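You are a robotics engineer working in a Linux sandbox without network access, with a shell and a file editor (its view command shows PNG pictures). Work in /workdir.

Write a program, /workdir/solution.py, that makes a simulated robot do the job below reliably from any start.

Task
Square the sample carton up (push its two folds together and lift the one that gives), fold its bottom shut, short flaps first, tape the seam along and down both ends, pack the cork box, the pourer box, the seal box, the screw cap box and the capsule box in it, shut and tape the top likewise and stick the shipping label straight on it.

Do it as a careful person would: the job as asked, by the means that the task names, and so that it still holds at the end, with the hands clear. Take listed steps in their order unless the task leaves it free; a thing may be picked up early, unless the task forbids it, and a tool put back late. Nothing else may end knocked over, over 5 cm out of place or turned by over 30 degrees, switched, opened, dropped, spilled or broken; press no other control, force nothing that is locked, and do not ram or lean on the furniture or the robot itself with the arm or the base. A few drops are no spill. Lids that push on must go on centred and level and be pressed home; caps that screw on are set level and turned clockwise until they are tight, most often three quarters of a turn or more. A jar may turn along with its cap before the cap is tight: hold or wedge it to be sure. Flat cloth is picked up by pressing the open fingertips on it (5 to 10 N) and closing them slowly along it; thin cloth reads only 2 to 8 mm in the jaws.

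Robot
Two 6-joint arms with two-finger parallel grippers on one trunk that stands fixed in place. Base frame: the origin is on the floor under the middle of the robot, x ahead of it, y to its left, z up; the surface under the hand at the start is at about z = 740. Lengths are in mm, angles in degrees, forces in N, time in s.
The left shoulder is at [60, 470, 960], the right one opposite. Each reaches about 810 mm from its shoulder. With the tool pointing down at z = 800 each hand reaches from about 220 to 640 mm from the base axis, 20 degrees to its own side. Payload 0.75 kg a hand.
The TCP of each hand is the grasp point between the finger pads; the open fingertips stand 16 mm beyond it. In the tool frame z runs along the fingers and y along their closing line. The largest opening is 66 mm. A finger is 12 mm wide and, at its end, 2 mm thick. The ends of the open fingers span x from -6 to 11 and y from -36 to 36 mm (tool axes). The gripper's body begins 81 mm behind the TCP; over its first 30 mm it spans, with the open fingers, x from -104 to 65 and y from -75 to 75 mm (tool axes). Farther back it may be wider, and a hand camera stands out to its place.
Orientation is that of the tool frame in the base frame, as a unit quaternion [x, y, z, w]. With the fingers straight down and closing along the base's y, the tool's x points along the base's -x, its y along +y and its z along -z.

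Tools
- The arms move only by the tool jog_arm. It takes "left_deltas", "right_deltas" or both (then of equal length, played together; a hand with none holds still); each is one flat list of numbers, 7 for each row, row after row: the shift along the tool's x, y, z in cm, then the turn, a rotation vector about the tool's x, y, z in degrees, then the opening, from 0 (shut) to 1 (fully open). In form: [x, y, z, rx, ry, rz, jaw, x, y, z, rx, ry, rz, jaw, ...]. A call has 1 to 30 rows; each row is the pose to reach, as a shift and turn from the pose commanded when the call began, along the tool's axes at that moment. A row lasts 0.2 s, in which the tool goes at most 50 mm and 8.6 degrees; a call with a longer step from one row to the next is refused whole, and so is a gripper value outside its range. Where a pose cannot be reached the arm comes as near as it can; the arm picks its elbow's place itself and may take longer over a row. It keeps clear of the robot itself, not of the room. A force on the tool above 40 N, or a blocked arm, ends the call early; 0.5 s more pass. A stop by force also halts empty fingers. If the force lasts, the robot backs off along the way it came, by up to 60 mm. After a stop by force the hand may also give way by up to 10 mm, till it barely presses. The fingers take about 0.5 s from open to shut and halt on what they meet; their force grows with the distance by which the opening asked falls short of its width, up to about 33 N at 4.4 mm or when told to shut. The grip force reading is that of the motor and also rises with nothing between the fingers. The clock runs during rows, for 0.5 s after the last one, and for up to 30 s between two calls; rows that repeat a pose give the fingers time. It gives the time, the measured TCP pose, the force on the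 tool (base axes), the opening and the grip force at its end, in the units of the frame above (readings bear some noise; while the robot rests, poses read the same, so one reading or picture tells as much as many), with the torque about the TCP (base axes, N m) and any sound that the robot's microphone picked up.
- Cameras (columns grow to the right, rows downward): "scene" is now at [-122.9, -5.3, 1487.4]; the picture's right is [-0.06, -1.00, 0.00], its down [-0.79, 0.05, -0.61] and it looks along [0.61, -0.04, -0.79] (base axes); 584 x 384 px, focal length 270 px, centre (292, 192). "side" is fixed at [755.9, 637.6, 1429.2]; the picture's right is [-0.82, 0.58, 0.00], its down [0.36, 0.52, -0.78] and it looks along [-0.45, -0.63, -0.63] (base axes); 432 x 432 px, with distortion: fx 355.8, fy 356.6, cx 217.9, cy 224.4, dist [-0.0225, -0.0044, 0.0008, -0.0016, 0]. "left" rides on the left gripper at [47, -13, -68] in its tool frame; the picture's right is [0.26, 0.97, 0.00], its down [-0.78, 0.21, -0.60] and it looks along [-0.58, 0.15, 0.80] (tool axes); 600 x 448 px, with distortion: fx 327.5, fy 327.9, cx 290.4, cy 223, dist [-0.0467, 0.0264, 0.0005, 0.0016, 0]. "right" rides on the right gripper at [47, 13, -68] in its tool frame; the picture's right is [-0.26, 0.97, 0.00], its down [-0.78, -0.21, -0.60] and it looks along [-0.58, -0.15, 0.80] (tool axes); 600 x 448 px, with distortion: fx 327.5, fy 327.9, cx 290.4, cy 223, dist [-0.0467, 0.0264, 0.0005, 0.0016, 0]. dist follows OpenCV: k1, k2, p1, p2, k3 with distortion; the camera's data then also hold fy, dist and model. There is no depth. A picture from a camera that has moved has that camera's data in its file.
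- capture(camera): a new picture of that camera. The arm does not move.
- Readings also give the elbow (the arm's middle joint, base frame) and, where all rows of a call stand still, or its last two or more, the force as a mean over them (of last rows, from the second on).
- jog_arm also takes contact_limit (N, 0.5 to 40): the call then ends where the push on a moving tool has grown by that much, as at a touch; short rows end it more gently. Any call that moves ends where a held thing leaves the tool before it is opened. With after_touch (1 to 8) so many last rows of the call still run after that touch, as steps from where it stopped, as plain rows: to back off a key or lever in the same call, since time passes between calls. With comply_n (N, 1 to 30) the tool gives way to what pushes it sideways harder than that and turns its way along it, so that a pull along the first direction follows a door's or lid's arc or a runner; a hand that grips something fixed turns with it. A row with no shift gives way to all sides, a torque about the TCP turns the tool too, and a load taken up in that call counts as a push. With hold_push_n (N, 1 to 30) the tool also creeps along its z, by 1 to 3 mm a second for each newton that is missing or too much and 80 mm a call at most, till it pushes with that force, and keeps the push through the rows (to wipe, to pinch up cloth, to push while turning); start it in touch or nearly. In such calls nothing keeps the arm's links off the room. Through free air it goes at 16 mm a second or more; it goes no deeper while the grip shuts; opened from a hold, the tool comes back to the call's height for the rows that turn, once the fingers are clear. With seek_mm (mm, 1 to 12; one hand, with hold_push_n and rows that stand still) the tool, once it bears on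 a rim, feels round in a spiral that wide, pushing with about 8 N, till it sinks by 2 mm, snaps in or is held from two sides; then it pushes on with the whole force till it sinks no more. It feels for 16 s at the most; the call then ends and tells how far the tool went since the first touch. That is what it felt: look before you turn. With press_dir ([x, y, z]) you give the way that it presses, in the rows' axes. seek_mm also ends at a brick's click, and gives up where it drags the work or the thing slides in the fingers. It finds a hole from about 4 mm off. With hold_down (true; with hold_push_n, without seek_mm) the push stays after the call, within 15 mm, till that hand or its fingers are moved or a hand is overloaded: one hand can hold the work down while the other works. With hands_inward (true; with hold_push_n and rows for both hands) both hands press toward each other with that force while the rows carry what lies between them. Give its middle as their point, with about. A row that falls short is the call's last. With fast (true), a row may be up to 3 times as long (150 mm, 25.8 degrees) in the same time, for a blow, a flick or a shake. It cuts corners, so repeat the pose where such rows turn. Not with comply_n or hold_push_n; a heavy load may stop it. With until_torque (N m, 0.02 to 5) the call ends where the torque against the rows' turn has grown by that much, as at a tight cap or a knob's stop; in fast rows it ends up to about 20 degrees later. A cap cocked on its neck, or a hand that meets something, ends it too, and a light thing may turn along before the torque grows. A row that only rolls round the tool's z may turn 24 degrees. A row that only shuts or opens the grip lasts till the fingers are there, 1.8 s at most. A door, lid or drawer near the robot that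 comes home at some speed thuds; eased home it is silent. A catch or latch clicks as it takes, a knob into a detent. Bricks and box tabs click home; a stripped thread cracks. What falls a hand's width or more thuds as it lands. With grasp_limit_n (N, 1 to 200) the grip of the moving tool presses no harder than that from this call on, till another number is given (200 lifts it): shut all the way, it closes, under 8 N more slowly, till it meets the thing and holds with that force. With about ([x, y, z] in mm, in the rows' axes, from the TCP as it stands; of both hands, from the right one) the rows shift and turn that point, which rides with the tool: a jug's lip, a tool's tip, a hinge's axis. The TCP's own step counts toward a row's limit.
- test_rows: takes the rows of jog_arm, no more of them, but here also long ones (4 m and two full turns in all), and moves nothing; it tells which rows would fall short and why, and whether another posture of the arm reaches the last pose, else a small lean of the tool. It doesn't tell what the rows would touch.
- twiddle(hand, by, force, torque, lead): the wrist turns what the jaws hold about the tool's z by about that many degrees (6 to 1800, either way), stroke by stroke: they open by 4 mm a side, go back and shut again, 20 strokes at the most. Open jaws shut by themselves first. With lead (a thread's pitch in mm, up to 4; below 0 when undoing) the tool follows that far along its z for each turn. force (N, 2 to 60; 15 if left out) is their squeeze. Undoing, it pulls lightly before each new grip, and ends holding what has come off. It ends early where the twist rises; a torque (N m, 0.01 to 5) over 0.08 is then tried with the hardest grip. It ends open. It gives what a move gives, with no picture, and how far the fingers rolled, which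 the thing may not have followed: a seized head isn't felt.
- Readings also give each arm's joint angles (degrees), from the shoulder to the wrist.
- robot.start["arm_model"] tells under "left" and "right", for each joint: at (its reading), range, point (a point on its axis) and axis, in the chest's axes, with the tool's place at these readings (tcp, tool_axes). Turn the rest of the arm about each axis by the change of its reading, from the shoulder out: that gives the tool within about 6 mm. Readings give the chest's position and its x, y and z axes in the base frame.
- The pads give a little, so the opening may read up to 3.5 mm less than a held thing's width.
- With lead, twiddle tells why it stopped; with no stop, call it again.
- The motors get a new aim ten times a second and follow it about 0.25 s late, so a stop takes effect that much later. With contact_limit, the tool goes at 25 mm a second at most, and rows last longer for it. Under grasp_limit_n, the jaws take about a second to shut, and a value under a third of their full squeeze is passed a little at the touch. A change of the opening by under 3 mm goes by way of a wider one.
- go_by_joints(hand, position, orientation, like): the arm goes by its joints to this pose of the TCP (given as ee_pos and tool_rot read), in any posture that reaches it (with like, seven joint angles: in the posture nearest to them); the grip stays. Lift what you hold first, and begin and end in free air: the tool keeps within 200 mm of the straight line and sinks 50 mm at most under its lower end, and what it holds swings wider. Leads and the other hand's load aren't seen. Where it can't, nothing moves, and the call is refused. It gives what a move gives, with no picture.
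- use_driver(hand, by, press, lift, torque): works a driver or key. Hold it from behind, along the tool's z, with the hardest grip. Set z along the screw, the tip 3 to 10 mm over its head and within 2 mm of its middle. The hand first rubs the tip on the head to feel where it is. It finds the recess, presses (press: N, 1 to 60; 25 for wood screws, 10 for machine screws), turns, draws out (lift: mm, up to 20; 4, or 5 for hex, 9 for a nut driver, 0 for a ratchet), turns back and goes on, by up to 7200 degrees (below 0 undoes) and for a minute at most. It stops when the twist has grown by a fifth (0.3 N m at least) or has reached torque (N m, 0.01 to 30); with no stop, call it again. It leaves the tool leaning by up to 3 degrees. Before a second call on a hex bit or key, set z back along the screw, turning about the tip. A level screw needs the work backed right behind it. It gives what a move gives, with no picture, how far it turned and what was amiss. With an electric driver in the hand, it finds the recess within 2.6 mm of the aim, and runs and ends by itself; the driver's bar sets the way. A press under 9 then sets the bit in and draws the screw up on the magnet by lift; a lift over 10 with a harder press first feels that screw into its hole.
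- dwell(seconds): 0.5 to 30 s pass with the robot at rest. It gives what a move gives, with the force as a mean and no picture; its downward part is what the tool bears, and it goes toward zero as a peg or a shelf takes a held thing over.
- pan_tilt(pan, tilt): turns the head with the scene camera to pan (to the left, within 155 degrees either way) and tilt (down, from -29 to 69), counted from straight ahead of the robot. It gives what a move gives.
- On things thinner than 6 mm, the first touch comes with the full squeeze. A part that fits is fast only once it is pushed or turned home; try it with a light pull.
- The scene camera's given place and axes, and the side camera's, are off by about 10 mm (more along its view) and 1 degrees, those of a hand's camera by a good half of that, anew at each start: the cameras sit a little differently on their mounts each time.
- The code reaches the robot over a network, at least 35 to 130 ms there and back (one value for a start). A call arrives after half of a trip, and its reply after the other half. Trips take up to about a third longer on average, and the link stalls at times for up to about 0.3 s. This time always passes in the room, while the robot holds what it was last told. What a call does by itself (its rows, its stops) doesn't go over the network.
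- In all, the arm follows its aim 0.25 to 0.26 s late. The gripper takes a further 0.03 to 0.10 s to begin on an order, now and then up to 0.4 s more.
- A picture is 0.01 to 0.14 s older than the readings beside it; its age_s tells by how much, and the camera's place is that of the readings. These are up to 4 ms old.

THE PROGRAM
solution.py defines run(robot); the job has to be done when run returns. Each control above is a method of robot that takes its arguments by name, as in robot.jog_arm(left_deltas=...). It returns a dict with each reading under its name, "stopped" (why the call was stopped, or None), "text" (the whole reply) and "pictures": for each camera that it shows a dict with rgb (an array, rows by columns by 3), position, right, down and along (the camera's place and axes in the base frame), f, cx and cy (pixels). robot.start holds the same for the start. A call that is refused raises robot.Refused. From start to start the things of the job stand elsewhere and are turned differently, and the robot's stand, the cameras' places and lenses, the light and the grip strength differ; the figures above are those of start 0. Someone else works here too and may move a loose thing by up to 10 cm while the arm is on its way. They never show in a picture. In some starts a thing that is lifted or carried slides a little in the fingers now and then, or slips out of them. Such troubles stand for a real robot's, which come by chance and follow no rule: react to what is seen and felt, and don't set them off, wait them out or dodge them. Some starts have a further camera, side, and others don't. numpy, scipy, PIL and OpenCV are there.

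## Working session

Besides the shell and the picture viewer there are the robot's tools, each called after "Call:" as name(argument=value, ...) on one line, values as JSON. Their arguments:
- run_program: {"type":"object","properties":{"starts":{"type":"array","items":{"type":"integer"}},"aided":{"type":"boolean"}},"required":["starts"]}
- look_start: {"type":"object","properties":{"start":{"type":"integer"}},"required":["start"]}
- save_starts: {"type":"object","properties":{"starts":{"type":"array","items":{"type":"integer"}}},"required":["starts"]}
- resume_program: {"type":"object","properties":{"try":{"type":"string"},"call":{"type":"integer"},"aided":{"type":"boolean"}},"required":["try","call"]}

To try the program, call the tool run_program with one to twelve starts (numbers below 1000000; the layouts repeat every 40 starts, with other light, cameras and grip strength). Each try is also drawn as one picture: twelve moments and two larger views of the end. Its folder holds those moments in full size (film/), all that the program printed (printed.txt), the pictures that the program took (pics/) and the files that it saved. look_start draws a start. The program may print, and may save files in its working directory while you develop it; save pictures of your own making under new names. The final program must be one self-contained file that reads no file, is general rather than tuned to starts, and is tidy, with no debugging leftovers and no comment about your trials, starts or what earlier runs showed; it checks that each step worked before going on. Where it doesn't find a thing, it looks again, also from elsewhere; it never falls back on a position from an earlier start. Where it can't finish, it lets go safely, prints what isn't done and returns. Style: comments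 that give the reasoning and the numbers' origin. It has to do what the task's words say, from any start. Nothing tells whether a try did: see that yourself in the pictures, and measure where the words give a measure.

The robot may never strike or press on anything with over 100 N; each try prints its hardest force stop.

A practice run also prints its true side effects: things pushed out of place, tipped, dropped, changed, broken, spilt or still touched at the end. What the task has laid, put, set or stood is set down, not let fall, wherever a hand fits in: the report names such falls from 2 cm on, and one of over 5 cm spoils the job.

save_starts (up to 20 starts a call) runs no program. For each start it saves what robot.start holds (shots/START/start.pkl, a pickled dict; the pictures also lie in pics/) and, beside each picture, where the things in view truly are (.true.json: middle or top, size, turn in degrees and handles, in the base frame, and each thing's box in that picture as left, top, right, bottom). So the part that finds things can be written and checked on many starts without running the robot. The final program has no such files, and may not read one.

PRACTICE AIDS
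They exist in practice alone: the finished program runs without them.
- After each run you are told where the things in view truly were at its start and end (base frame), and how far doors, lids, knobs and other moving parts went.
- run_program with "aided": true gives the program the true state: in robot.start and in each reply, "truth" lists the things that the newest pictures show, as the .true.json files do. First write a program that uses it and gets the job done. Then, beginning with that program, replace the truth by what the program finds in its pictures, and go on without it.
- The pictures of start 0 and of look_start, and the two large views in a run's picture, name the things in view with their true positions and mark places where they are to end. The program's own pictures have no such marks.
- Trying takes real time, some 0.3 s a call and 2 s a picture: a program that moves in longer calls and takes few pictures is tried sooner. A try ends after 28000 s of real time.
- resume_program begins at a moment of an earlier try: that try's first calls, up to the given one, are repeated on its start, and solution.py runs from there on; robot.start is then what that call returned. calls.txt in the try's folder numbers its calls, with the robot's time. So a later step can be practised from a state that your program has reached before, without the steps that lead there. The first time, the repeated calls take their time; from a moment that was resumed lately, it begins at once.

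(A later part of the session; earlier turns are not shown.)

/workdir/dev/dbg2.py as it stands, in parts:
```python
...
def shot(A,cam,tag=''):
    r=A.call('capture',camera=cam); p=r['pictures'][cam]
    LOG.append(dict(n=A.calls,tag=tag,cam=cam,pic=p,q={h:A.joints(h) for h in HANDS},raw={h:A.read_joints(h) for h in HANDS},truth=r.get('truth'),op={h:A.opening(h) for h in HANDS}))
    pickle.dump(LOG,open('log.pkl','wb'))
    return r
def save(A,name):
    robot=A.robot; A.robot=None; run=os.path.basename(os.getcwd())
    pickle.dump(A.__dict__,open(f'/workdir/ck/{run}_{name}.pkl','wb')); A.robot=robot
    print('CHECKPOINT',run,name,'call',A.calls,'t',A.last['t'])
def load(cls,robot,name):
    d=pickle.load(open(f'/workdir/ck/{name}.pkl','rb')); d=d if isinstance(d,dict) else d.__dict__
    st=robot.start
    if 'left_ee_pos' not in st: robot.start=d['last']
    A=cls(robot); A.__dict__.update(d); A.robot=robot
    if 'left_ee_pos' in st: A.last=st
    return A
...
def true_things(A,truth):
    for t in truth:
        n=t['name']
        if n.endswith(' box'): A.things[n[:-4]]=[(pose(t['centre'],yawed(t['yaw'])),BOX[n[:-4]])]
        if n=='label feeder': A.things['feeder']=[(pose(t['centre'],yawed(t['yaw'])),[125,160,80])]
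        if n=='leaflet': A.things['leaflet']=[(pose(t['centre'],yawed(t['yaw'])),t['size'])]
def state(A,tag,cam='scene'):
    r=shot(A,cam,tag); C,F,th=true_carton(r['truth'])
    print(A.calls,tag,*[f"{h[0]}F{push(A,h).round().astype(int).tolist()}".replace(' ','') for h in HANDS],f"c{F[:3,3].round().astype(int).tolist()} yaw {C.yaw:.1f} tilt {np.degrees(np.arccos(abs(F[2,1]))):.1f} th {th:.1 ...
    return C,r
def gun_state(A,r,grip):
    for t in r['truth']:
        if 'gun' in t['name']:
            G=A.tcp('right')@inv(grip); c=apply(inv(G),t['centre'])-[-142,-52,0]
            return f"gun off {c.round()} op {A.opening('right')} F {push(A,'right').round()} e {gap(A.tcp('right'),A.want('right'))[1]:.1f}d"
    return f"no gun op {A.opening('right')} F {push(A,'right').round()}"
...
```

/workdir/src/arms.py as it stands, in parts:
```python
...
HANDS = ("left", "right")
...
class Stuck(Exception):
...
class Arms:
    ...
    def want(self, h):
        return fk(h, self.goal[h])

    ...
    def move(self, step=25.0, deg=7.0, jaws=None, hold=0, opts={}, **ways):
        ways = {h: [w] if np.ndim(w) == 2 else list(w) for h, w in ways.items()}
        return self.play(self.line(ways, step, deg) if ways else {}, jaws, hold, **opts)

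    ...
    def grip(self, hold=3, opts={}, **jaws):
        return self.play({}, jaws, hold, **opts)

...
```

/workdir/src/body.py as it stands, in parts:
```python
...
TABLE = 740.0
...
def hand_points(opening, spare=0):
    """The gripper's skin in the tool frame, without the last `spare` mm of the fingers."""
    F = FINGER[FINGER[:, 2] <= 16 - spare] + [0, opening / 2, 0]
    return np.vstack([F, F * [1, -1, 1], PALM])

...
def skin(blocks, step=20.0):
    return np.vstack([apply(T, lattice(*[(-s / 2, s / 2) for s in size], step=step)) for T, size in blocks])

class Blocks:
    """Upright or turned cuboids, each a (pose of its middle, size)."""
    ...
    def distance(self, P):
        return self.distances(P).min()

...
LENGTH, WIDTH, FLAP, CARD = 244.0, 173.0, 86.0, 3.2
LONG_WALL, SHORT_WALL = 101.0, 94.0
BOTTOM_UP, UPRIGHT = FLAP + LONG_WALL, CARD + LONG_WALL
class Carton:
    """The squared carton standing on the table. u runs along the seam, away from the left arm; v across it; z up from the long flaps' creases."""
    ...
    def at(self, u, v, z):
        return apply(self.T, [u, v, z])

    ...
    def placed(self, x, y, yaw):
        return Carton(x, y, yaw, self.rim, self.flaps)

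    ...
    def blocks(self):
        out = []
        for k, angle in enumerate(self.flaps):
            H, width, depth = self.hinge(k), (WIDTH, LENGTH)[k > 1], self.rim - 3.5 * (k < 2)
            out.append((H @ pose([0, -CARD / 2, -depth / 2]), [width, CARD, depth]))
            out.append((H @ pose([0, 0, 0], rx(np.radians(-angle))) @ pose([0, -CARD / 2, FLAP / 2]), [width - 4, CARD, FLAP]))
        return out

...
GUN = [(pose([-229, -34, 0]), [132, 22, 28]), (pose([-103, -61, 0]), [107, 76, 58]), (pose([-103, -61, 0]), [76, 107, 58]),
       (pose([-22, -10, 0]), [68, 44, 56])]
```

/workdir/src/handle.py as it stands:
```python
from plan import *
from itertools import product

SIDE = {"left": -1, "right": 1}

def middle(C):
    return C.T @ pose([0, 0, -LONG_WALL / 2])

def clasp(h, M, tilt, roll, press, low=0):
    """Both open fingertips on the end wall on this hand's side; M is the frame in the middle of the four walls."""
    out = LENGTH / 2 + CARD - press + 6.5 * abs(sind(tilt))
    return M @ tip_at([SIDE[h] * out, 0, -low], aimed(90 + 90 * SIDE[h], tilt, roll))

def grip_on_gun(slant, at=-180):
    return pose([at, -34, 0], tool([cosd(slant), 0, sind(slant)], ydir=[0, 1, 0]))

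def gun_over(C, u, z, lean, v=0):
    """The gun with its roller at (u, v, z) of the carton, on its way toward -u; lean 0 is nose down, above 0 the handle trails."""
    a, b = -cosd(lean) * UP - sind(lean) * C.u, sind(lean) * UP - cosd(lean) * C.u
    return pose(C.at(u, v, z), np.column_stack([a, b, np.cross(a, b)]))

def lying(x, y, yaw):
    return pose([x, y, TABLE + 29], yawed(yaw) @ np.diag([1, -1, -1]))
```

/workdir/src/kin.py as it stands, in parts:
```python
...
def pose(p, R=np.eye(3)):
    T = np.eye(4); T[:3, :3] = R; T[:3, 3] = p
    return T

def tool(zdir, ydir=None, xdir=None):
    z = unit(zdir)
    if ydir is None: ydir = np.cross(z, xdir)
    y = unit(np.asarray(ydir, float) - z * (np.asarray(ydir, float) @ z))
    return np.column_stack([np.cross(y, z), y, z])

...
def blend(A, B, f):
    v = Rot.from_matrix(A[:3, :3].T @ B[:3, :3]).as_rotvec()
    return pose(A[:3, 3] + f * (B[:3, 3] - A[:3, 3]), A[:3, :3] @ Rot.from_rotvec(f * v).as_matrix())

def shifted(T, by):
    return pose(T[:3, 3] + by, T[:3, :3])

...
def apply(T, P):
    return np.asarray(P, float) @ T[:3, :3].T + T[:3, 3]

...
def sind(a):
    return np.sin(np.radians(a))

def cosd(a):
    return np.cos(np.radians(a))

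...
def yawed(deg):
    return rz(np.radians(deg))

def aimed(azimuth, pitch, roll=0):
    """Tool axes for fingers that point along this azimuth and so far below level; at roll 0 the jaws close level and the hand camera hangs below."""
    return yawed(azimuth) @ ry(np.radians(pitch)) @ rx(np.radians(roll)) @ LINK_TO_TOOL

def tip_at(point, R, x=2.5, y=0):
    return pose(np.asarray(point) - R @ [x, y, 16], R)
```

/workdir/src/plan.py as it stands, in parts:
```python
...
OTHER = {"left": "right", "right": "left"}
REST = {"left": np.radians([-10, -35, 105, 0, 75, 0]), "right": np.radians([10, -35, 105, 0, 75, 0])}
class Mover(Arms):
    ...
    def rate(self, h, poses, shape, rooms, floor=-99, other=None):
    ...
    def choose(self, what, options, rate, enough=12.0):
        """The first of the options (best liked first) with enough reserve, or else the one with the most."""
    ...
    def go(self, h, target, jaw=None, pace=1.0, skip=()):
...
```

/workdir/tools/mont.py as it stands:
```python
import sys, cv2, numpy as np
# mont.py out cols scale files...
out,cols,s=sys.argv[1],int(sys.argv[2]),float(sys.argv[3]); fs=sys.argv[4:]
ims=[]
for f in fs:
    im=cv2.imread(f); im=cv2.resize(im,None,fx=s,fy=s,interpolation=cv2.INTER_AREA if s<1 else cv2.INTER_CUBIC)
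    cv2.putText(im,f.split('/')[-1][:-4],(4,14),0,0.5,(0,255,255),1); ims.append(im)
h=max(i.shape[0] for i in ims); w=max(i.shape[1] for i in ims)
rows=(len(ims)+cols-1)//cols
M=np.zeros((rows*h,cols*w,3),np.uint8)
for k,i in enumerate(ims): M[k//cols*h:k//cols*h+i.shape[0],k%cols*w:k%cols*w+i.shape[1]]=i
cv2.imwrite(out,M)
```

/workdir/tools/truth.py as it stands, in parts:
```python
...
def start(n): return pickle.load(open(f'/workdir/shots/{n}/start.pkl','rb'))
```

View /workdir/runs/041_start8/film.png

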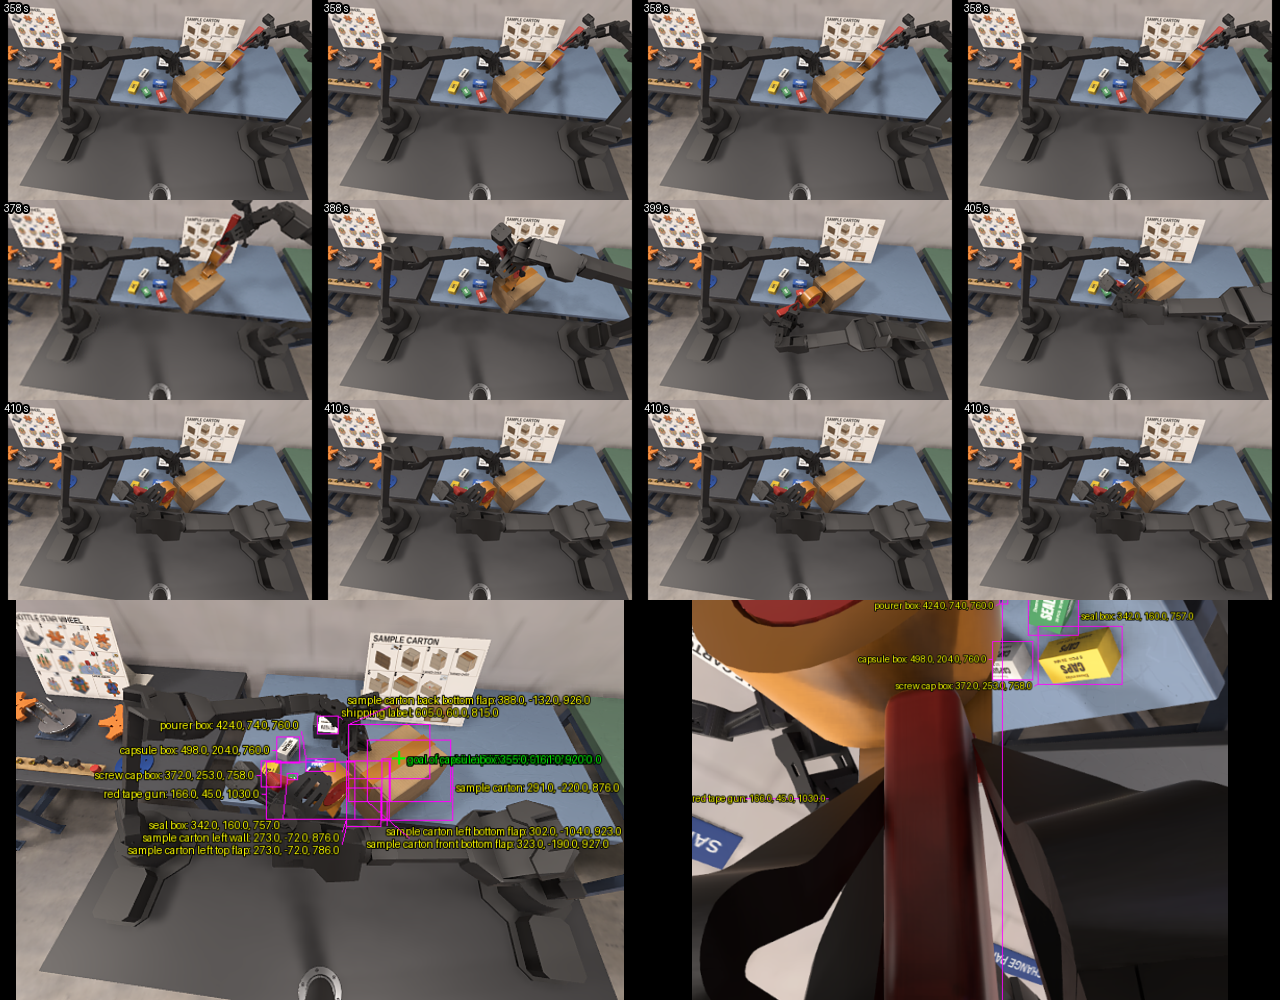

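```bash
cd /workdir
cat > tmp/e8.py <<'E'
import sys; sys.path[:0]=['/workdir/dev']
from dbg2 import *
from handle import *
class R: start=pickle.load(open('/workdir/shots/8/start.pkl','rb'))
A=Mover(R)
def frames(a,m,b,sgn,n=19):
    out=[]
    for f in np.linspace(0,1,n):
        p=[np.interp(f,[0,.5,1],[a[k],m[k],b[k]]) for k in range(3)]
        z=np.interp(f,[0,.15,.5,1],[150,178,178,120])
        out.append(pose([p[0],p[1],TABLE+z],yawed(p[2])@rx(sgn*np.pi*f)))
    out.append(shifted(out[-1],(54-120)*UP)); out.insert(0,shifted(out[0],(136.5-150)*UP))
    return out
room=A.room()
for a,m,b in [((370,-160,-45),(360,-120,-60),(360,-50,-60)),((370,-160,-45),(360,-120,-75),(360,-50,-60)),((360,-100,-75),(360,-100,-75),(360,-100,-75)),((360,-100,-90),(360,-100,-90),(360,-100,-90)),((360,-100,-60),(360,-100,-60),(360,-100,-60))]:
  for sgn in (1,-1):
    Ms=frames(a,m,b,sgn); res={}
    for h in HANDS:
        best=(-99,)
        for t0,tm,t1 in product((10,25,40,50),(-30,-15,0,15,30),(25,35,42)):
            ts=np.interp(np.r_[0,np.linspace(0,1,19),1],[0,.5,1],[t0,tm,-t1])
            P=[clasp(h,M,t,180,8) for M,t in zip(Ms,ts)]
            v=A.rate(h,P,hand_points(66),room,best[0])
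            if v>best[0]: best=(round(v,1),t0,tm,t1)
        res[h]=best
    print(a,m,b,sgn,res)
E
python3 tmp/e8.py
```

```text
(370, -160, -45) (360, -120, -60) (360, -50, -60) 1 {'left': (-54.6, 10, -30, 25), 'right': (19.8, 40, 15, 35)}
(370, -160, -45) (360, -120, -60) (360, -50, -60) -1 {'left': (-5.0, 50, -15, 42), 'right': (-50.2, 50, -15, 42)}
(370, -160, -45) (360, -120, -75) (360, -50, -60) 1 {'left': (-54.2, 10, -30, 42), 'right': (25.6, 50, 0, 42)}
(370, -160, -45) (360, -120, -75) (360, -50, -60) -1 {'left': (-5.0, 40, -30, 42), 'right': (-50.2, 10, -30, 25)}
(360, -100, -75) (360, -100, -75) (360, -100, -75) 1 {'left': (18.5, 25, -30, 35), 'right': (30.9, 10, 15, 42)}
(360, -100, -75) (360, -100, -75) (360, -100, -75) -1 {'left': (-54.4, 10, 15, 42), 'right': (-52.6, 10, 30, 25)}
(360, -100, -90) (360, -100, -90) (360, -100, -90) 1 {'left': (31.7, 25, 0, 35), 'right': (31.6, 25, -15, 42)}
(360, -100, -90) (360, -100, -90) (360, -100, -90) -1 {'left': (-51.8, 50, -30, 42), 'right': (-60.8, 50, 30, 25)}
(360, -100, -60) (360, -100, -60) (360, -100, -60) 1 {'left': (-58.1, 10, -30, 42), 'right': (20.4, 50, 30, 42)}
(360, -100, -60) (360, -100, -60) (360, -100, -60) -1 {'left': (-5.3, 10, -15, 42), 'right': (-50.2, 50, -15, 42)}
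```

```bash
cd /workdir && cat > src/carry.py <<'E'
from plan import *

SIDE = {"left": -1, "right": 1}

def middle(C):
    return C.T @ pose([0, 0, -LONG_WALL / 2])

def clasp(h, M, tilt, roll, press, high=0):
    """Both open fingertips on the end wall on this hand's side; M is the frame in the middle of the four walls."""
    out = LENGTH / 2 + CARD - press + 6.5 * abs(sind(tilt))
    return M @ tip_at([SIDE[h] * out, 0, high], aimed(90 + 90 * SIDE[h], tilt, roll))

class Carrier(Mover):
    def place(self, C):
        self.carton, self.things["carton"] = C, C.blocks()

    def carry(self, frames, tilts, result, high=0, press=8):
        """Clasp the carton by its end walls, lead its middle through these frames and let go. tilts: options (first, midway, last)."""
        room, own = self.room(["carton"]), Blocks([(inv(frames[0]) @ T, size) for T, size in self.things["carton"]])
        shape, stub, ways = hand_points(66), hand_points(66, 45), {}
        for h in HANDS:
            def way(option):
                roll, angles = option
                t = np.interp(np.linspace(0, 1, len(frames)), [0, 0.5, 1], angles)
                return ([clasp(h, frames[0], t[0], roll, -30, high)] + [clasp(h, M, a, roll, press, high) for M, a in zip(frames, t)]
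                        + [clasp(h, frames[-1], t[-1], roll, -30, high)])

            def rate(option, floor):
                gaps = [own.distance(apply(clasp(h, np.eye(4), t, option[0], 0, high), stub)) for t in option[1]]
                return min(min(gaps) + 4, self.rate(h, way(option), shape, room, floor))

            ways[h] = way(self.choose("carry the carton", [(roll, t) for t in tilts for roll in (0, 180)], rate))
        for h in HANDS:
            self.go(h, ways[h][0], jaw=1.0)
        for part, step in ((slice(1, 2), 10), (slice(2, -1), 18), (slice(-1, None), 10)):
            if self.move(**{h: ways[h][part] for h in HANDS}, step=step, deg=6):
                raise Stuck("the carton met something")
            self.watch("carry")
        self.place(result)

    def shift_carton(self, x, y, yaw, lift=12, high=0):
        C = self.carton
        a, b = middle(C), middle(C.placed(x, y, yaw))
        frames = [a] + [shifted(blend(a, b, f), lift * UP) for f in np.linspace(0, 1, 9)] + [b]
        self.carry(frames, [(t, t, t) for t in (35, 42, 28, 50, 58, 15)], C.placed(x, y, yaw), high)

    def overturn(self, x, y, yaw):
        C = self.carton
        low = CARD + LONG_WALL / 2
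        frames = [middle(C)]
        for f in np.linspace(0, 1, 19):
            z = np.interp(f, [0, 0.15, 0.55, 1], [155, 180, 180, low + 25])
            frames.append(pose([C.x + f * (x - C.x), C.y + f * (y - C.y), TABLE + z], yawed(C.yaw + f * (yaw - C.yaw)) @ rx(np.pi * f)))
        frames.append(shifted(frames[-1], -27 * UP))
        tilts = [(a, m, -b) for b in (38, 44, 30) for a in (25, 40, 10) for m in (0, -15, 15, -30, 30)]
        self.carry(frames, tilts, Carton(x, y, yaw, UPRIGHT), high=-12)

    def watch(self, tag):
        pass
E
cat > src/handle.py <<'E'
from carry import *

def grip_on_gun(slant, at=-180):
    return pose([at, -34, 0], tool([cosd(slant), 0, sind(slant)], ydir=[0, 1, 0]))

def gun_over(C, u, z, lean, v=0):
    """The gun with its roller at (u, v, z) of the carton, on its way toward -u; lean 0 is nose down, above 0 the handle trails."""
    a, b = -cosd(lean) * UP - sind(lean) * C.u, sind(lean) * UP - cosd(lean) * C.u
    return pose(C.at(u, v, z), np.column_stack([a, b, np.cross(a, b)]))

def lying(x, y, yaw):
    return pose([x, y, TABLE + 29], yawed(yaw) @ np.diag([1, -1, -1]))
E
cat > solution.py <<'E'
import sys; sys.path[:0]=['/workdir/dev']
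from dbg2 import *
from handle import *
def run(robot):
    A=load(Carrier,robot,'041_start8_end'); A.calls=345
    C,r=state(A,'start'); true_things(A,r['truth']); A.place(C); del A.things['gun']
    A.load['left']=None; A.move(left=shifted(A.want('left'),40*UP)); A.go('left',REST['left'])
    g=pose([0,5,0])@grip_on_gun(36.5,-193); A.held['right']=apply(inv(g),skin(GUN,30))
    G=lying(478,-603,14)@pose([142,52,0]); T=G@pose([0,3,0])@grip_on_gun(52,-190)
    A.go('right',shifted(T,95*UP),pace=.8); shot(A,'right')
    A.move(right=shifted(T,2*UP),step=10); r=shot(A,'right'); print(gun_state(A,r,pose([0,3,0])@grip_on_gun(52,-190)))
    A.load['right']=None; A.held['right']=np.zeros((0,3)); A.point['right']=np.array([0,0,16.]); A.grip(right=.8); A.move(right=shifted(T,60*UP))
    A.things['gun']=[(G@T,s) for T,s in GUN]
    C,r=state(A,'gun down'); print([t for t in r['truth'] if 'gun' in t['name']]); A.place(C); save(A,'gun')
    A.go('right',pose(C.at(300,0,20),aimed(C.yaw+180,25,180))); shot(A,'right')
    Carrier.watch=lambda A,tag: state(A,tag)
    A.shift_carton(360,-110,-82); C,r=state(A,'shifted'); A.place(C); true_things(A,r['truth']); save(A,'shifted')
    A.overturn(360,-110,-82); C,r=state(A,'flipped'); A.place(C); shot(A,'side')
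    del Carrier.watch
    save(A,'end')
E
```

```text
(no output)
```

Call:
resume_program(try="041_start8", call=345, aided=true)

```text
start 8: the program crashed; ended at 411 s after 1 calls; force stops 0; side effects: sample carton back bottom is still touched; carton gun is still touched; picture: runs/042_start8/film.png
truly, at the start (base frame, mm): sample carton middle [445.0, -165.0, 742.0], turned -90.0 degrees; cork box middle [326.0, 32.0, 759.0], turned -162.0 degrees; sample carton inside top [400.0, -165.0, 828.0], turned -90.0 degrees; pourer box middle [420.0, 50.0, 760.0], turned -93.0 degrees; seal box middle [342.0, 160.0, 757.0], turned -141.0 degrees; screw cap box middle [372.0, 253.0, 758.0], turned -11.0 degrees; capsule box middle [498.0, 204.0, 760.0], turned -21.0 degrees; shipping label middle [605.0, 60.0, 815.0], turned -90.0 degrees; sample carton left bottom flap middle [355.0, -130.0, 749.0], turned to 0.0 degrees (shut 90.0, open 0.0); sample carton front bottom flap middle [351.0, -165.0, 742.0], turned to 0.0 degrees (shut 90.0, open 0.0); sample carton left wall middle [445.0, -130.0, 749.0], turned to 2.0 degrees (shut 90.0, open 0.0); sample carton left top flap middle [535.0, -130.0, 749.0], turned to 0.0 degrees (shut 90.0, open 0.0); sample carton back bottom flap middle [351.0, -335.0, 752.0], turned to 0.0 degrees (shut 90.0, open 0.0); sample carton front top flap middle [539.0, -165.0, 742.0], turned to 0.0 degrees (shut 90.0, open 0.0); sample carton back wall middle [445.0, -335.0, 752.0], turned to 178.0 degrees (shut 90.0, open 0.0); sample carton right bottom flap middle [355.0, -370.0, 745.0], turned to -0.0 degrees (shut 90.0, open 0.0)
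truly, at the end (base frame, mm): sample carton middle [291.0, -220.0, 876.0], turned -48.0 degrees; sample carton inside top [355.0, -161.0, 920.0], turned -48.0 degrees; pourer box middle [424.0, 74.0, 760.0], turned -90.0 degrees; seal box middle [342.0, 160.0, 757.0], turned -141.0 degrees; screw cap box middle [372.0, 253.0, 758.0], turned -11.0 degrees; capsule box middle [498.0, 204.0, 760.0], turned -21.0 degrees; shipping label middle [605.0, 60.0, 815.0], turned -90.0 degrees; sample carton back bottom flap middle [388.0, -132.0, 926.0], turned to 90.2 degrees (shut 90.0, open 0.0); red tape gun middle [166.0, 45.0, 1030.0], turned -44.0 degrees; sample carton left bottom flap middle [302.0, -104.0, 923.0], turned to 89.9 degrees (shut 90.0, open 0.0); sample carton back wall middle [420.0, -103.0, 875.0], turned to 90.4 degrees (shut 90.0, open 0.0); sample carton left wall middle [273.0, -72.0, 876.0], turned to 89.6 degrees (shut 90.0, open 0.0); sample carton front bottom flap middle [323.0, -190.0, 927.0], turned to 89.5 degrees (shut 90.0, open 0.0); sample carton right bottom flap middle [409.0, -219.0, 923.0], turned to 89.9 degrees (shut 90.0, open 0.0); sample carton back top flap middle [425.0, -99.0, 782.0], turned to -9.5 degrees (shut 90.0, open 0.0); sample carton left top flap middle [273.0, -72.0, 786.0], turned to 0.1 degrees (shut 90.0, open 0.0)
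truly, parts that move: sample carton left bottom flap turns from 90 (shut) to 0 (open) degrees: 0 at the start, 0 to 89.9 on the way, 89.9 at the end; sample carton front bottom flap turns from 90 (shut) to 0 (open) degrees: 0 at the start, 0 to 89.6 on the way, 89.5 at the end; sample carton left wall turns from 90 (shut) to 0 (open) degrees: 2 at the start, 2 to 89.7 on the way, 89.6 at the end; sample carton left top flap turns from 90 (shut) to 0 (open) degrees: 0 at the start, 0 to 0.1 on the way, 0.1 at the end; sample carton back bottom flap turns from 90 (shut) to 0 (open) degrees: 0 at the start, 0 to 90.2 on the way, 90.2 at the end; sample carton front top flap turns from 90 (shut) to 0 (open) degrees: 0 at the start, 0 to 0 on the way, 0 at the end; sample carton back wall turns from 90 (shut) to 0 (open) degrees: 178 at the start, 90.3 to 178 on the way, 90.4 at the end; sample carton right bottom flap turns from 90 (shut) to 0 (open) degrees: -0 at the start, -0 to 89.9 on the way, 89.9 at the end
346 start lF[-8,11,3] rF[1,4,1] c[356, -162, 876] yaw -47.4 tilt 0.3 th 89.6 [90, 90, 90, 90]
Traceback (most recent call last):
  File "solution.py", line 6, in run
    C,r=state(A,'start'); true_things(A,r['truth']); A.place(C); del A.things['gun']
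                                                                     ~~~~~~~~^^^^^^^
KeyError: 'gun'
```

```bash
cd /workdir && sed -i "s/; del A.things\['gun'\]//" solution.py
```

```text
(no output)
```

Call:
resume_program(try="041_start8", call=345, aided=true)

```text
start 8: the program crashed; ended at 435 s after 11 calls; force stops 0; side effects: none; picture: runs/043_start8/film.png
truly, at the start (base frame, mm): sample carton middle [445.0, -165.0, 742.0], turned -90.0 degrees; cork box middle [326.0, 32.0, 759.0], turned -162.0 degrees; sample carton inside top [400.0, -165.0, 828.0], turned -90.0 degrees; pourer box middle [420.0, 50.0, 760.0], turned -93.0 degrees; seal box middle [342.0, 160.0, 757.0], turned -141.0 degrees; screw cap box middle [372.0, 253.0, 758.0], turned -11.0 degrees; capsule box middle [498.0, 204.0, 760.0], turned -21.0 degrees; shipping label middle [605.0, 60.0, 815.0], turned -90.0 degrees; sample carton left bottom flap middle [355.0, -130.0, 749.0], turned to 0.0 degrees (shut 90.0, open 0.0); sample carton front bottom flap middle [351.0, -165.0, 742.0], turned to 0.0 degrees (shut 90.0, open 0.0); sample carton left wall middle [445.0, -130.0, 749.0], turned to 2.0 degrees (shut 90.0, open 0.0); sample carton left top flap middle [535.0, -130.0, 749.0], turned to 0.0 degrees (shut 90.0, open 0.0); sample carton back bottom flap middle [351.0, -335.0, 752.0], turned to 0.0 degrees (shut 90.0, open 0.0); sample carton front top flap middle [539.0, -165.0, 742.0], turned to 0.0 degrees (shut 90.0, open 0.0); sample carton back wall middle [445.0, -335.0, 752.0], turned to 178.0 degrees (shut 90.0, open 0.0); sample carton right bottom flap middle [355.0, -370.0, 745.0], turned to -0.0 degrees (shut 90.0, open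 0.0)
truly, at the end (base frame, mm): sample carton middle [298.0, -213.0, 876.0], turned -48.0 degrees; cork box middle [322.0, 53.0, 759.0], turned -155.0 degrees; sample carton inside top [362.0, -155.0, 921.0], turned -48.0 degrees; pourer box middle [424.0, 74.0, 760.0], turned -90.0 degrees; seal box middle [342.0, 160.0, 757.0], turned -141.0 degrees; screw cap box middle [372.0, 253.0, 758.0], turned -11.0 degrees; capsule box middle [498.0, 204.0, 760.0], turned -21.0 degrees; shipping label middle [605.0, 60.0, 815.0], turned -90.0 degrees; red tape gun middle [480.0, -609.0, 769.0], turned 14.0 degrees; sample carton right top flap middle [445.0, -245.0, 787.0], turned to -0.0 degrees (shut 90.0, open 0.0); sample carton right wall middle [445.0, -245.0, 876.0], turned to 89.6 degrees (shut 90.0, open 0.0); sample carton right bottom flap middle [416.0, -213.0, 923.0], turned to 89.9 degrees (shut 90.0, open 0.0); sample carton front top flap middle [298.0, -213.0, 783.0], turned to 0.0 degrees (shut 90.0, open 0.0)
truly, parts that move: sample carton left bottom flap turns from 90 (shut) to 0 (open) degrees: 0 at the start, 0 to 89.9 on the way, 89.9 at the end; sample carton front bottom flap turns from 90 (shut) to 0 (open) degrees: 0 at the start, 0 to 89.5 on the way, 89.5 at the end; sample carton left wall turns from 90 (shut) to 0 (open) degrees: 2 at the start, 2 to 89.6 on the way, 89.6 at the end; sample carton left top flap turns from 90 (shut) to 0 (open) degrees: 0 at the start, 0 to 0.1 on the way, 0.1 at the end; sample carton back bottom flap turns from 90 (shut) to 0 (open) degrees: 0 at the start, 0 to 90.2 on the way, 90.2 at the end; sample carton front top flap turns from 90 (shut) to 0 (open) degrees: 0 at the start, 0 to 0 on the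 way, 0 at the end; sample carton back wall turns from 90 (shut) to 0 (open) degrees: 178 at the start, 90.4 to 178 on the way, 90.4 at the end; sample carton right bottom flap turns from 90 (shut) to 0 (open) degrees: -0 at the start, -0 to 89.9 on the way, 89.9 at the end
346 start lF[-8,11,3] rF[1,4,1] c[356, -162, 876] yaw -47.4 tilt 0.3 th 89.6 [90, 90, 90, 90]
gun off [-1.  2.  3.] op 21.7 F [ 1. -1.  1.] e 1.2d
356 gun down lF[1,1,-1] rF[-2,0,2] c[362, -155, 876] yaw -47.5 tilt 0.1 th 89.6 [0, 90, 0, 0]
[{'name': 'red tape gun', 'centre': [480.0, -609.0, 769.0], 'size': [307.0, 125.0, 58.0], 'yaw': 14.0, 'tilt': 0, 'foot_top_z': [740.0, 798.0], 'handles': [[394.0, -649.0, 769.0]]}]
CHECKPOINT 043_start8 gun call 356 t 434.7
Traceback (most recent call last):
  File "solution.py", line 15, in run
    A.go('right',pose(C.at(300,0,20),aimed(C.yaw+180,25,180))); shot(A,'right')
    ~~~~^^^^^^^^^^^^^^^^^^^^^^^^^^^^^^^^^^^^^^^^^^^^^^^^^^^^^^
  File "/workdir/src/plan.py", line 110, in go
    raise Stuck(f"the {h} hand cannot reach {np.round(target[:3, 3])}")
arms.Stuck: the right hand cannot reach [ 565. -376.  947.]
```

```bash
cd /workdir && cat dev/cam0.py tmp/ba.py tools/vw.py; cat runs/043_start8/pics/$(ls runs/043_start8/pics | grep json | tail -2 | head -1); ls runs/043_start8/pics
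```

```text
import cv2
from kin import *
class Cam:
    def __init__(s,p,T=None):
        s.rgb=p['rgb']; s.K=np.array([[p['f'],0,p['cx']],[0,p.get('fy',p['f']),p['cy']],[0,0,1.]]); s.d=np.array(p.get('dist',[0]*5),float)
        R=Rot.from_matrix(np.column_stack([p['right'],p['down'],p['along']])).as_matrix()
        s.T=pose(p['position'],R) if T is None else T
    def proj(s,P,T=None):
        T=s.T if T is None else T
        c=(np.asarray(P,float)-T[:3,3])@T[:3,:3]; z=np.maximum(c[...,2],1e-3); x=c[...,0]/z; y=c[...,1]/z; r=np.minimum(x*x+y*y,2.5)
        k1,k2,p1,p2,k3=s.d; g=1+r*(k1+r*(k2+r*k3))
        return np.stack([s.K[0,0]*(x*g+2*p1*x*y+p2*(r+2*x*x))+s.K[0,2],s.K[1,1]*(y*g+p1*(r+2*y*y)+2*p2*x*y)+s.K[1,2]],-1)
    def rays(s,px,T=None):
        T=s.T if T is None else T
        n=cv2.undistortPoints(np.asarray(px,float).reshape(-1,1,2),s.K,s.d).reshape(-1,2)
        return np.column_stack([n,np.ones(len(n))])@T[:3,:3].T
    def onz(s,px,z,T=None):
        T=s.T if T is None else T
        r=s.rays(px,T); return T[:3,3]+r*((z-T[2,3])/r[:,2])[:,None]
    def draw(s,segs,im=None,col=(0,255,0),T=None):
        im=s.rgb[:,:,::-1].copy() if im is None else im
        for a,b in segs:
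            p=s.proj(np.linspace(a,b,12),T); cv2.polylines(im,[(np.clip(p,-5000,5000)*8).astype(np.int32)],False,col,1,cv2.LINE_AA,3)
        return im
def mont(ims,cols,s=1,out='/workdir/tmp/a.png'):
    ims=[cv2.resize(i,None,fx=s,fy=s,interpolation=cv2.INTER_AREA if s<1 else cv2.INTER_CUBIC) for i in ims]
    h=max(i.shape[0] for i in ims); w=max(i.shape[1] for i in ims); rows=(len(ims)+cols-1)//cols
    M=np.zeros((rows*h,cols*w,3),np.uint8)
    for k,i in enumerate(ims): M[k//cols*h:k//cols*h+i.shape[0],k%cols*w:k%cols*w+i.shape[1]]=i
    cv2.imwrite(out,M)
import pickle,sys; sys.path[:0]=['dev','tmp']
from pnp import *
np.set_printoptions(precision=2,suppress=True,linewidth=200)
def grav(h,q):
    T,P,A=fk(h,q,True); s,e,w=P[0],P[2],P[3]; z=T[:3,2]
    m=[(0.8,(s+e)/2+0.2*(e-s),1),(0.32,e+0.4*(w-e),2),(0.41,e+0.85*(w-e),3),(0.12,w+40*z,4),(0.55,w+105*z+5*T[:3,0],5)]
    return np.array([sum(np.cross(c-P[j],[0,0,-9.81*mm])@A[j]/1000 for mm,c,k in m if k>=j) for j in range(6)])
def model(o,x,lvl):
    g=o['g']; dq=x[:6].copy()
    if lvl>=1: dq=dq+x[12:18]*g/np.array([1,5,3,.5,.5,.1])
    if lvl>=2: dq=dq+x[18:24]*np.tanh(g/0.03)+x[24:30]*o['dir']
    if lvl>=3: dq=dq+x[30:36]*(o['q']-[0,.5,1.3,0,1.2,0])
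    return fk(o['h'],o['q']+np.radians(dq))@pose(x[6:9],Rot.from_rotvec(np.radians(x[9:12])).as_matrix())@o['M']
def fit(O,lvl,x0=None):
    def res(x):
        r=[]
        for o in O: r.append(((o['cam'].proj(o['P'],model(o,x,lvl))-o['p'])*o['N']).sum(1))
        return np.concatenate(r+[x*0.3])
    r=least_squares(res,np.zeros(36) if x0 is None else x0,loss='soft_l1',f_scale=1.0)
    return r.x,np.median(np.abs(r.fun[:-36]))*1.48
def pack(o): o['P'],o['p'],o['N']=(np.array([a[k] for a in o['obs']]) for k in(1,2,3))
if __name__=='__main__':
  ALL={}
  for run,c in(('004_start8',(445,-165)),('004_start26',(428,-140.5))):
    L=pickle.load(open(f'runs/{run}/log.pkl','rb'))[:48]; F=pose([*c,0],rz(-np.pi/2))
    for h in('right','left'):
        O=[]; prev=None
        for d in L:
            if d['pic']['cam']!=h: continue
            cam=Cam(d['pic']); q=q_of(h,d[h+'_joint angles']); Tr=pose(d[h+'_ee_pos'],Rot.from_quat(d[h+'_tool_rot']).as_matrix())
            o=dict(h=h,q=q,cam=cam,M=np.linalg.inv(fk(h,q))@cam.T,g=grav(h,q),dir=np.zeros(6) if prev is None else np.sign(q-prev),T0=cam.T.copy()); prev=q; O.append(o)
            try: o['T'],o['obs'],o['rms'],o['sd'],_=solve(cam,F,dict(le=135,a=2,c=2)); pack(o)
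            except Exception: o['rms']=9
        x,_=fit([o for o in O if o['rms']<0.8 and len(o['obs'])>100],0)
        for o in O:
            o['cam'].T=model(o,x,0)
            try: o['T'],o['obs'],o['rms'],o['sd'],_=solve(o['cam'],F,dict(le=135,a=2,c=2)); pack(o)
            except Exception: o['rms']=9
        O=[o for o in O if o['rms']<1.2]; ALL[run,h]=O
        print(run,h,len(O),'single rms',np.median([o['rms'] for o in O]))
        for lvl in range(4):
            x,rms=fit(O,lvl,x); print(lvl,'rms %.2f'%rms,*[x[i:i+6] for i in range(0,[12,18,30,36][lvl],6)])
  pickle.dump(ALL,open('tmp/all.pkl','wb'))
  acc={}
  for O in ALL.values():
    for o in O:
        for (name,P,p,N) in o['obs']:
            acc.setdefault(name,[]).append(((p-o['cam'].proj(P,o['T']))@N))
  print({k:round(float(np.median(v)),2) for k,v in acc.items()})
import sys,pickle; sys.path[:0]=['/workdir/dev']
from cam0 import *
from dbg import CAL
def camof(d,n=8):
    c=Cam(d['pic']); h=d['cam']
    if h in('left','right'):
        off,m=CAL[n][h]; M=np.linalg.inv(fk(h,d['q'][h]-np.radians(off)))@c.T
        c.T=fk(h,d['q'][h])@pose(m[:3],Rot.from_rotvec(np.radians(m[3:])).as_matrix())@M
    return c
def rectify(c,O,ex,ey,xr,yr,s=3,grid=20):
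    X,Y=np.meshgrid(np.arange(xr[0],xr[1],1/s),np.arange(yr[0],yr[1],1/s)); p=c.proj(O+X[...,None]*ex+Y[...,None]*ey).astype(np.float32)
    im=cv2.remap(np.ascontiguousarray(c.rgb[:,:,::-1]),p[...,0],p[...,1],cv2.INTER_CUBIC); im=(255*(im/255.)**0.7).astype(np.uint8); g=im.copy()
    for x in range(int(np.ceil(xr[0]/grid))*grid,xr[1],grid): cv2.line(g,(int((x-xr[0])*s),0),(int((x-xr[0])*s),5000),(0,255,0),1); cv2.putText(im,str(x),(int((x-xr[0])*s)+1,12),0,0.38,(0,0,255),1)
    for y in range(int(np.ceil(yr[0]/grid))*grid,yr[1],grid): cv2.line(g,(0,int((y-yr[0])*s)),(5000,int((y-yr[0])*s)),(0,255,0),1); cv2.putText(im,str(y),(0,int((y-yr[0])*s)-2),0,0.38,(0,0,255),1)
    return cv2.addWeighted(im,0.75,g,0.25,0)
{"position": [431.5, -673.9, 861.3], "right": [-0.097, -0.9752, -0.1988], "down": [-0.9929, 0.1088, -0.0492], "along": [0.0696, 0.1926, -0.9788], "f": 327.5, "cx": 290.4, "cy": 223.0, "fy": 327.9, "dist": [-0.0467, 0.0264, 0.0005, 0.0016, 0], "model": "radial", "age_s": 0.042}414_scene.json
414_scene.png
415_scene.json
415_scene.png
420_right.json
420_right.png
422_right.json
422_right.png
426_scene.json
426_scene.png
```

```bash
cd /workdir && cat >> dev/dbg2.py <<'E'
MOUNT={'left':pose([47,-13,-68],Rot.from_matrix(np.array([[.26,.97,0],[-.78,.21,-.6],[-.58,.15,.8]]).T).as_matrix()),'right':pose([47,13,-68],Rot.from_matrix(np.array([[-.26,.97,0],[-.78,-.21,-.6],[-.58,-.15,.8]]).T).as_matrix())}
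def peek(A,h,target,az,els=(20,35,50),ds=(200,160,260),daz=(0,20,-20,40,-40)):
    def T(o):
        a,e,d,roll=o; R=aimed(az+a,e,roll)@rz(np.pi/2); return pose(np.asarray(target)-d*R[:,2],R)@inv(MOUNT[h])
    room=A.room(); sh=A.shape(h)
    o=A.choose('peek',[(a,e,d,r) for a in daz for e in els for d in ds for r in (0,180,90,-90)],lambda o,f:A.rate(h,[T(o)],sh,room,f,A.goal[OTHER[h]]),20)
    A.go(h,T(o)); return shot(A,h)
E
cat > solution.py <<'E'
import sys; sys.path[:0]=['/workdir/dev']
from dbg2 import *
from handle import *
def run(robot):
    A=load(Carrier,robot,'043_start8_gun'); A.calls=356
    C,r=state(A,'start'); true_things(A,r['truth']); A.place(C)
    peek(A,'right',C.at(125,0,-40),C.yaw+180)
    Carrier.watch=lambda A,tag: state(A,tag)
    A.shift_carton(360,-110,-82); C,r=state(A,'shifted'); A.place(C); true_things(A,r['truth']); save(A,'shifted')
    A.overturn(360,-110,-82); C,r=state(A,'flipped'); A.place(C); shot(A,'side')
    del Carrier.watch
    save(A,'end')
E
```

```text
(no output)
```

Call:
resume_program(try="043_start8", call=356, aided=true)

```text
start 8: the program ran to its end; ended at 494 s after 26 calls; force stops 0; side effects: none; picture: runs/044_start8/film.png
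truly, at the start (base frame, mm): sample carton middle [445.0, -165.0, 742.0], turned -90.0 degrees; cork box middle [326.0, 32.0, 759.0], turned -162.0 degrees; sample carton inside top [400.0, -165.0, 828.0], turned -90.0 degrees; pourer box middle [420.0, 50.0, 760.0], turned -93.0 degrees; seal box middle [342.0, 160.0, 757.0], turned -141.0 degrees; screw cap box middle [372.0, 253.0, 758.0], turned -11.0 degrees; capsule box middle [498.0, 204.0, 760.0], turned -21.0 degrees; shipping label middle [605.0, 60.0, 815.0], turned -90.0 degrees; sample carton left bottom flap middle [355.0, -130.0, 749.0], turned to 0.0 degrees (shut 90.0, open 0.0); sample carton front bottom flap middle [351.0, -165.0, 742.0], turned to 0.0 degrees (shut 90.0, open 0.0); sample carton left wall middle [445.0, -130.0, 749.0], turned to 2.0 degrees (shut 90.0, open 0.0); sample carton left top flap middle [535.0, -130.0, 749.0], turned to 0.0 degrees (shut 90.0, open 0.0); sample carton back bottom flap middle [351.0, -335.0, 752.0], turned to 0.0 degrees (shut 90.0, open 0.0); sample carton front top flap middle [539.0, -165.0, 742.0], turned to 0.0 degrees (shut 90.0, open 0.0); sample carton back wall middle [445.0, -335.0, 752.0], turned to 178.0 degrees (shut 90.0, open 0.0); sample carton right bottom flap middle [355.0, -370.0, 745.0], turned to -0.0 degrees (shut 90.0, open 0.0)
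truly, at the end (base frame, mm): sample carton middle [335.0, -112.0, 876.0], turned -82.0 degrees; cork box middle [322.0, 53.0, 759.0], turned -155.0 degrees; sample carton inside top [421.0, -100.0, 921.0], turned -82.0 degrees; pourer box middle [424.0, 78.0, 760.0], turned -90.0 degrees; seal box middle [342.0, 160.0, 757.0], turned -141.0 degrees; screw cap box middle [372.0, 253.0, 758.0], turned -11.0 degrees; capsule box middle [498.0, 204.0, 760.0], turned -21.0 degrees; shipping label middle [605.0, 60.0, 815.0], turned -90.0 degrees; sample carton right top flap middle [438.0, -221.0, 787.0], turned to 1.4 degrees (shut 90.0, open 0.0); sample carton left top flap middle [405.0, 19.0, 787.0], turned to 1.3 degrees (shut 90.0, open 0.0); sample carton right wall middle [438.0, -222.0, 876.0], turned to 89.6 degrees (shut 90.0, open 0.0); sample carton left wall middle [405.0, 20.0, 876.0], turned to 89.6 degrees (shut 90.0, open 0.0); sample carton right bottom flap middle [432.0, -179.0, 923.0], turned to 89.7 degrees (shut 90.0, open 0.0); sample carton left bottom flap middle [410.0, -23.0, 923.0], turned to 89.7 degrees (shut 90.0, open 0.0); sample carton front top flap middle [335.0, -112.0, 783.0], turned to -0.1 degrees (shut 90.0, open 0.0); sample carton front bottom flap middle [378.0, -106.0, 927.0], turned to 89.5 degrees (shut 90.0, open 0.0)
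truly, parts that move: sample carton left bottom flap turns from 90 (shut) to 0 (open) degrees: 0 at the start, 0 to 89.9 on the way, 89.7 at the end; sample carton front bottom flap turns from 90 (shut) to 0 (open) degrees: 0 at the start, 0 to 89.5 on the way, 89.5 at the end; sample carton left wall turns from 90 (shut) to 0 (open) degrees: 2 at the start, 2 to 89.6 on the way, 89.6 at the end; sample carton left top flap turns from 90 (shut) to 0 (open) degrees: 0 at the start, 0 to 2.5 on the way, 1.3 at the end; sample carton back bottom flap turns from 90 (shut) to 0 (open) degrees: 0 at the start, 0 to 90.2 on the way, 90 at the end; sample carton front top flap turns from 90 (shut) to 0 (open) degrees: 0 at the start, -0.3 to 0 on the way, -0.1 at the end; sample carton back wall turns from 90 (shut) to 0 (open) degrees: 178 at the start, 90.4 to 178 on the way, 90.4 at the end; sample carton right bottom flap turns from 90 (shut) to 0 (open) degrees: -0 at the start, -0 to 89.9 on the way, 89.7 at the end
357 start lF[1,1,-1] rF[-2,0,1] c[362, -155, 876] yaw -47.5 tilt 0.1 th 89.6 [0, 90, 0, 0]
  plan peek (0, 20, 200, -90) 31.4
  plan carry the carton (0, (50, 50, 50)) 13.4
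  plan carry the carton (0, (35, 35, 35)) 18.9
364 carry lF[-1,2,0] rF[1,-2,0] c[362, -154, 876] yaw -47.8 tilt 0.1 th 89.6 [90, 90, 90, 90]
366 carry lF[1,2,0] rF[1,-4,1] c[364, -108, 876] yaw -82.0 tilt 0.1 th 89.6 [90, 90, 90, 90]
368 carry lF[0,-1,0] rF[0,1,0] c[364, -108, 876] yaw -82.2 tilt 0.0 th 89.6 [90, 90, 90, 90]
369 shifted lF[0,-1,0] rF[0,1,0] c[364, -108, 876] yaw -82.2 tilt 0.0 th 89.6 [90, 90, 90, 90]
CHECKPOINT 044_start8 shifted call 369 t 460.9
  plan carry the carton (180, (25, 0, -38)) 17.6
  plan carry the carton (180, (25, 0, -38)) 32.3
375 carry lF[0,4,1] rF[0,-6,1] c[367, -107, 876] yaw -82.1 tilt 0.1 th 89.6 [90, 90, 90, 90]
378 carry lF[1,2,1] rF[1,-4,1] c[421, -101, 876] yaw -82.2 tilt 0.1 th 89.6 [90, 90, 90, 0]
380 carry lF[2,-3,-3] rF[0,1,-1] c[421, -101, 876] yaw -82.2 tilt 0.1 th 89.6 [90, 90, 90, 0]
381 flipped lF[2,-3,-3] rF[0,1,-1] c[421, -101, 876] yaw -82.2 tilt 0.1 th 89.6 [90, 90, 90, 0]
CHECKPOINT 044_start8 end call 382 t 493.1
```

```bash
cd /workdir && P=$(ls -d runs/* | tail -1)/pics; python3 tools/mont.py tmp/a.png 3 0.8 $P/*_right.png $(ls $P/*_scene.png | tail -4) $P/*_side.png
```

```text
(no output)
```

View /workdir/tmp/a.png

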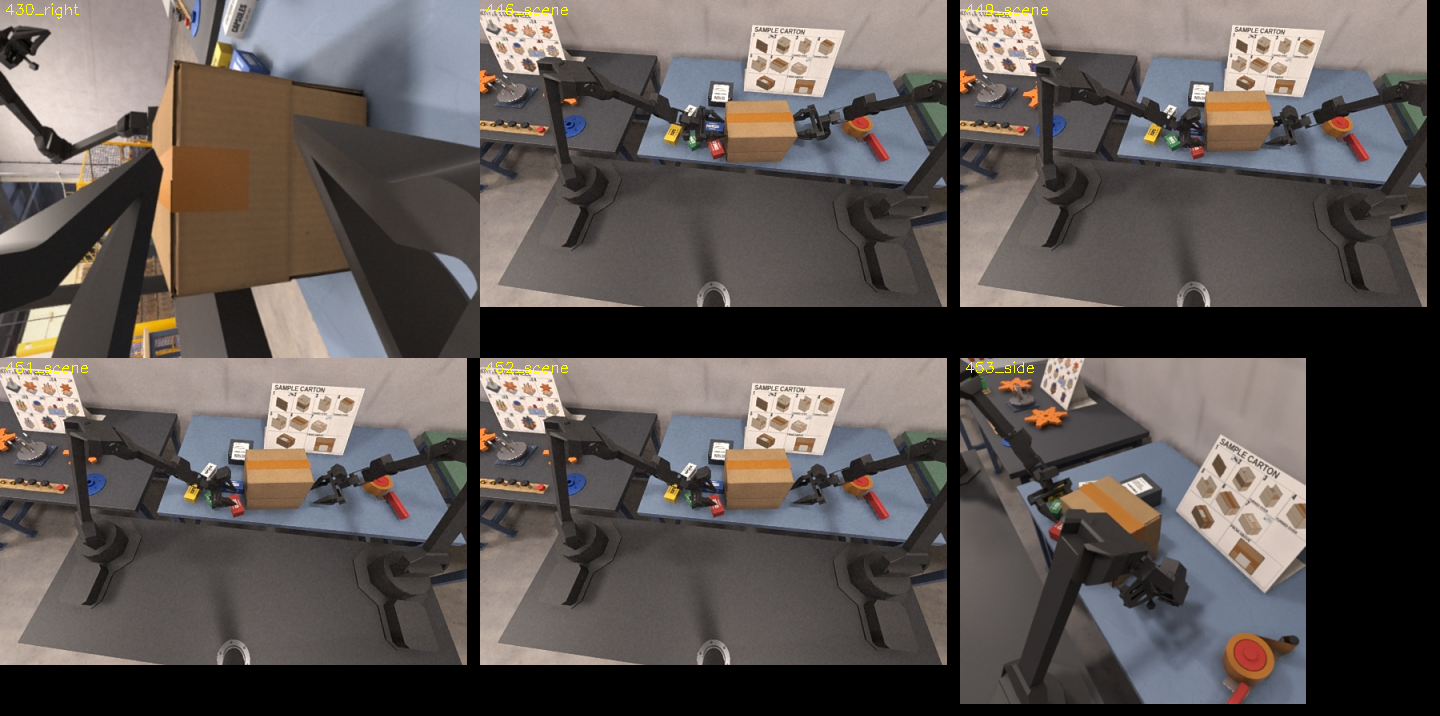

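```bash
cd /workdir && ls runs/044_start8/film; tail -12 runs/044_start8/calls.txt | cut -c1-200; python3 - <<'E'
from PIL import Image
import glob
fs=sorted(glob.glob('/workdir/runs/044_start8/film/*.png'))
print(Image.open(fs[0]).size)
E
python3 tools/mont.py tmp/a.png 3 0.8 $(ls runs/044_start8/film/*.png | tail -7 | head -6)
```

```text
00_410s.png
01_432s.png
02_435s.png
03_435s.png
04_456s.png
05_459s.png
06_461s.png
07_482s.png
08_492s.png
09_493s.png
10_493s.png
11_494s.png
371 469.6 s jog_arm
372 476.6 s jog_arm
373 480.8 s jog_arm
374 482.3 s jog_arm
375 482.4 s capture
376 489.0 s jog_arm
377 491.4 s jog_arm
378 491.6 s capture
379 493.1 s jog_arm
380 493.2 s capture
381 493.4 s capture
382 493.5 s capture
(640, 400)
```

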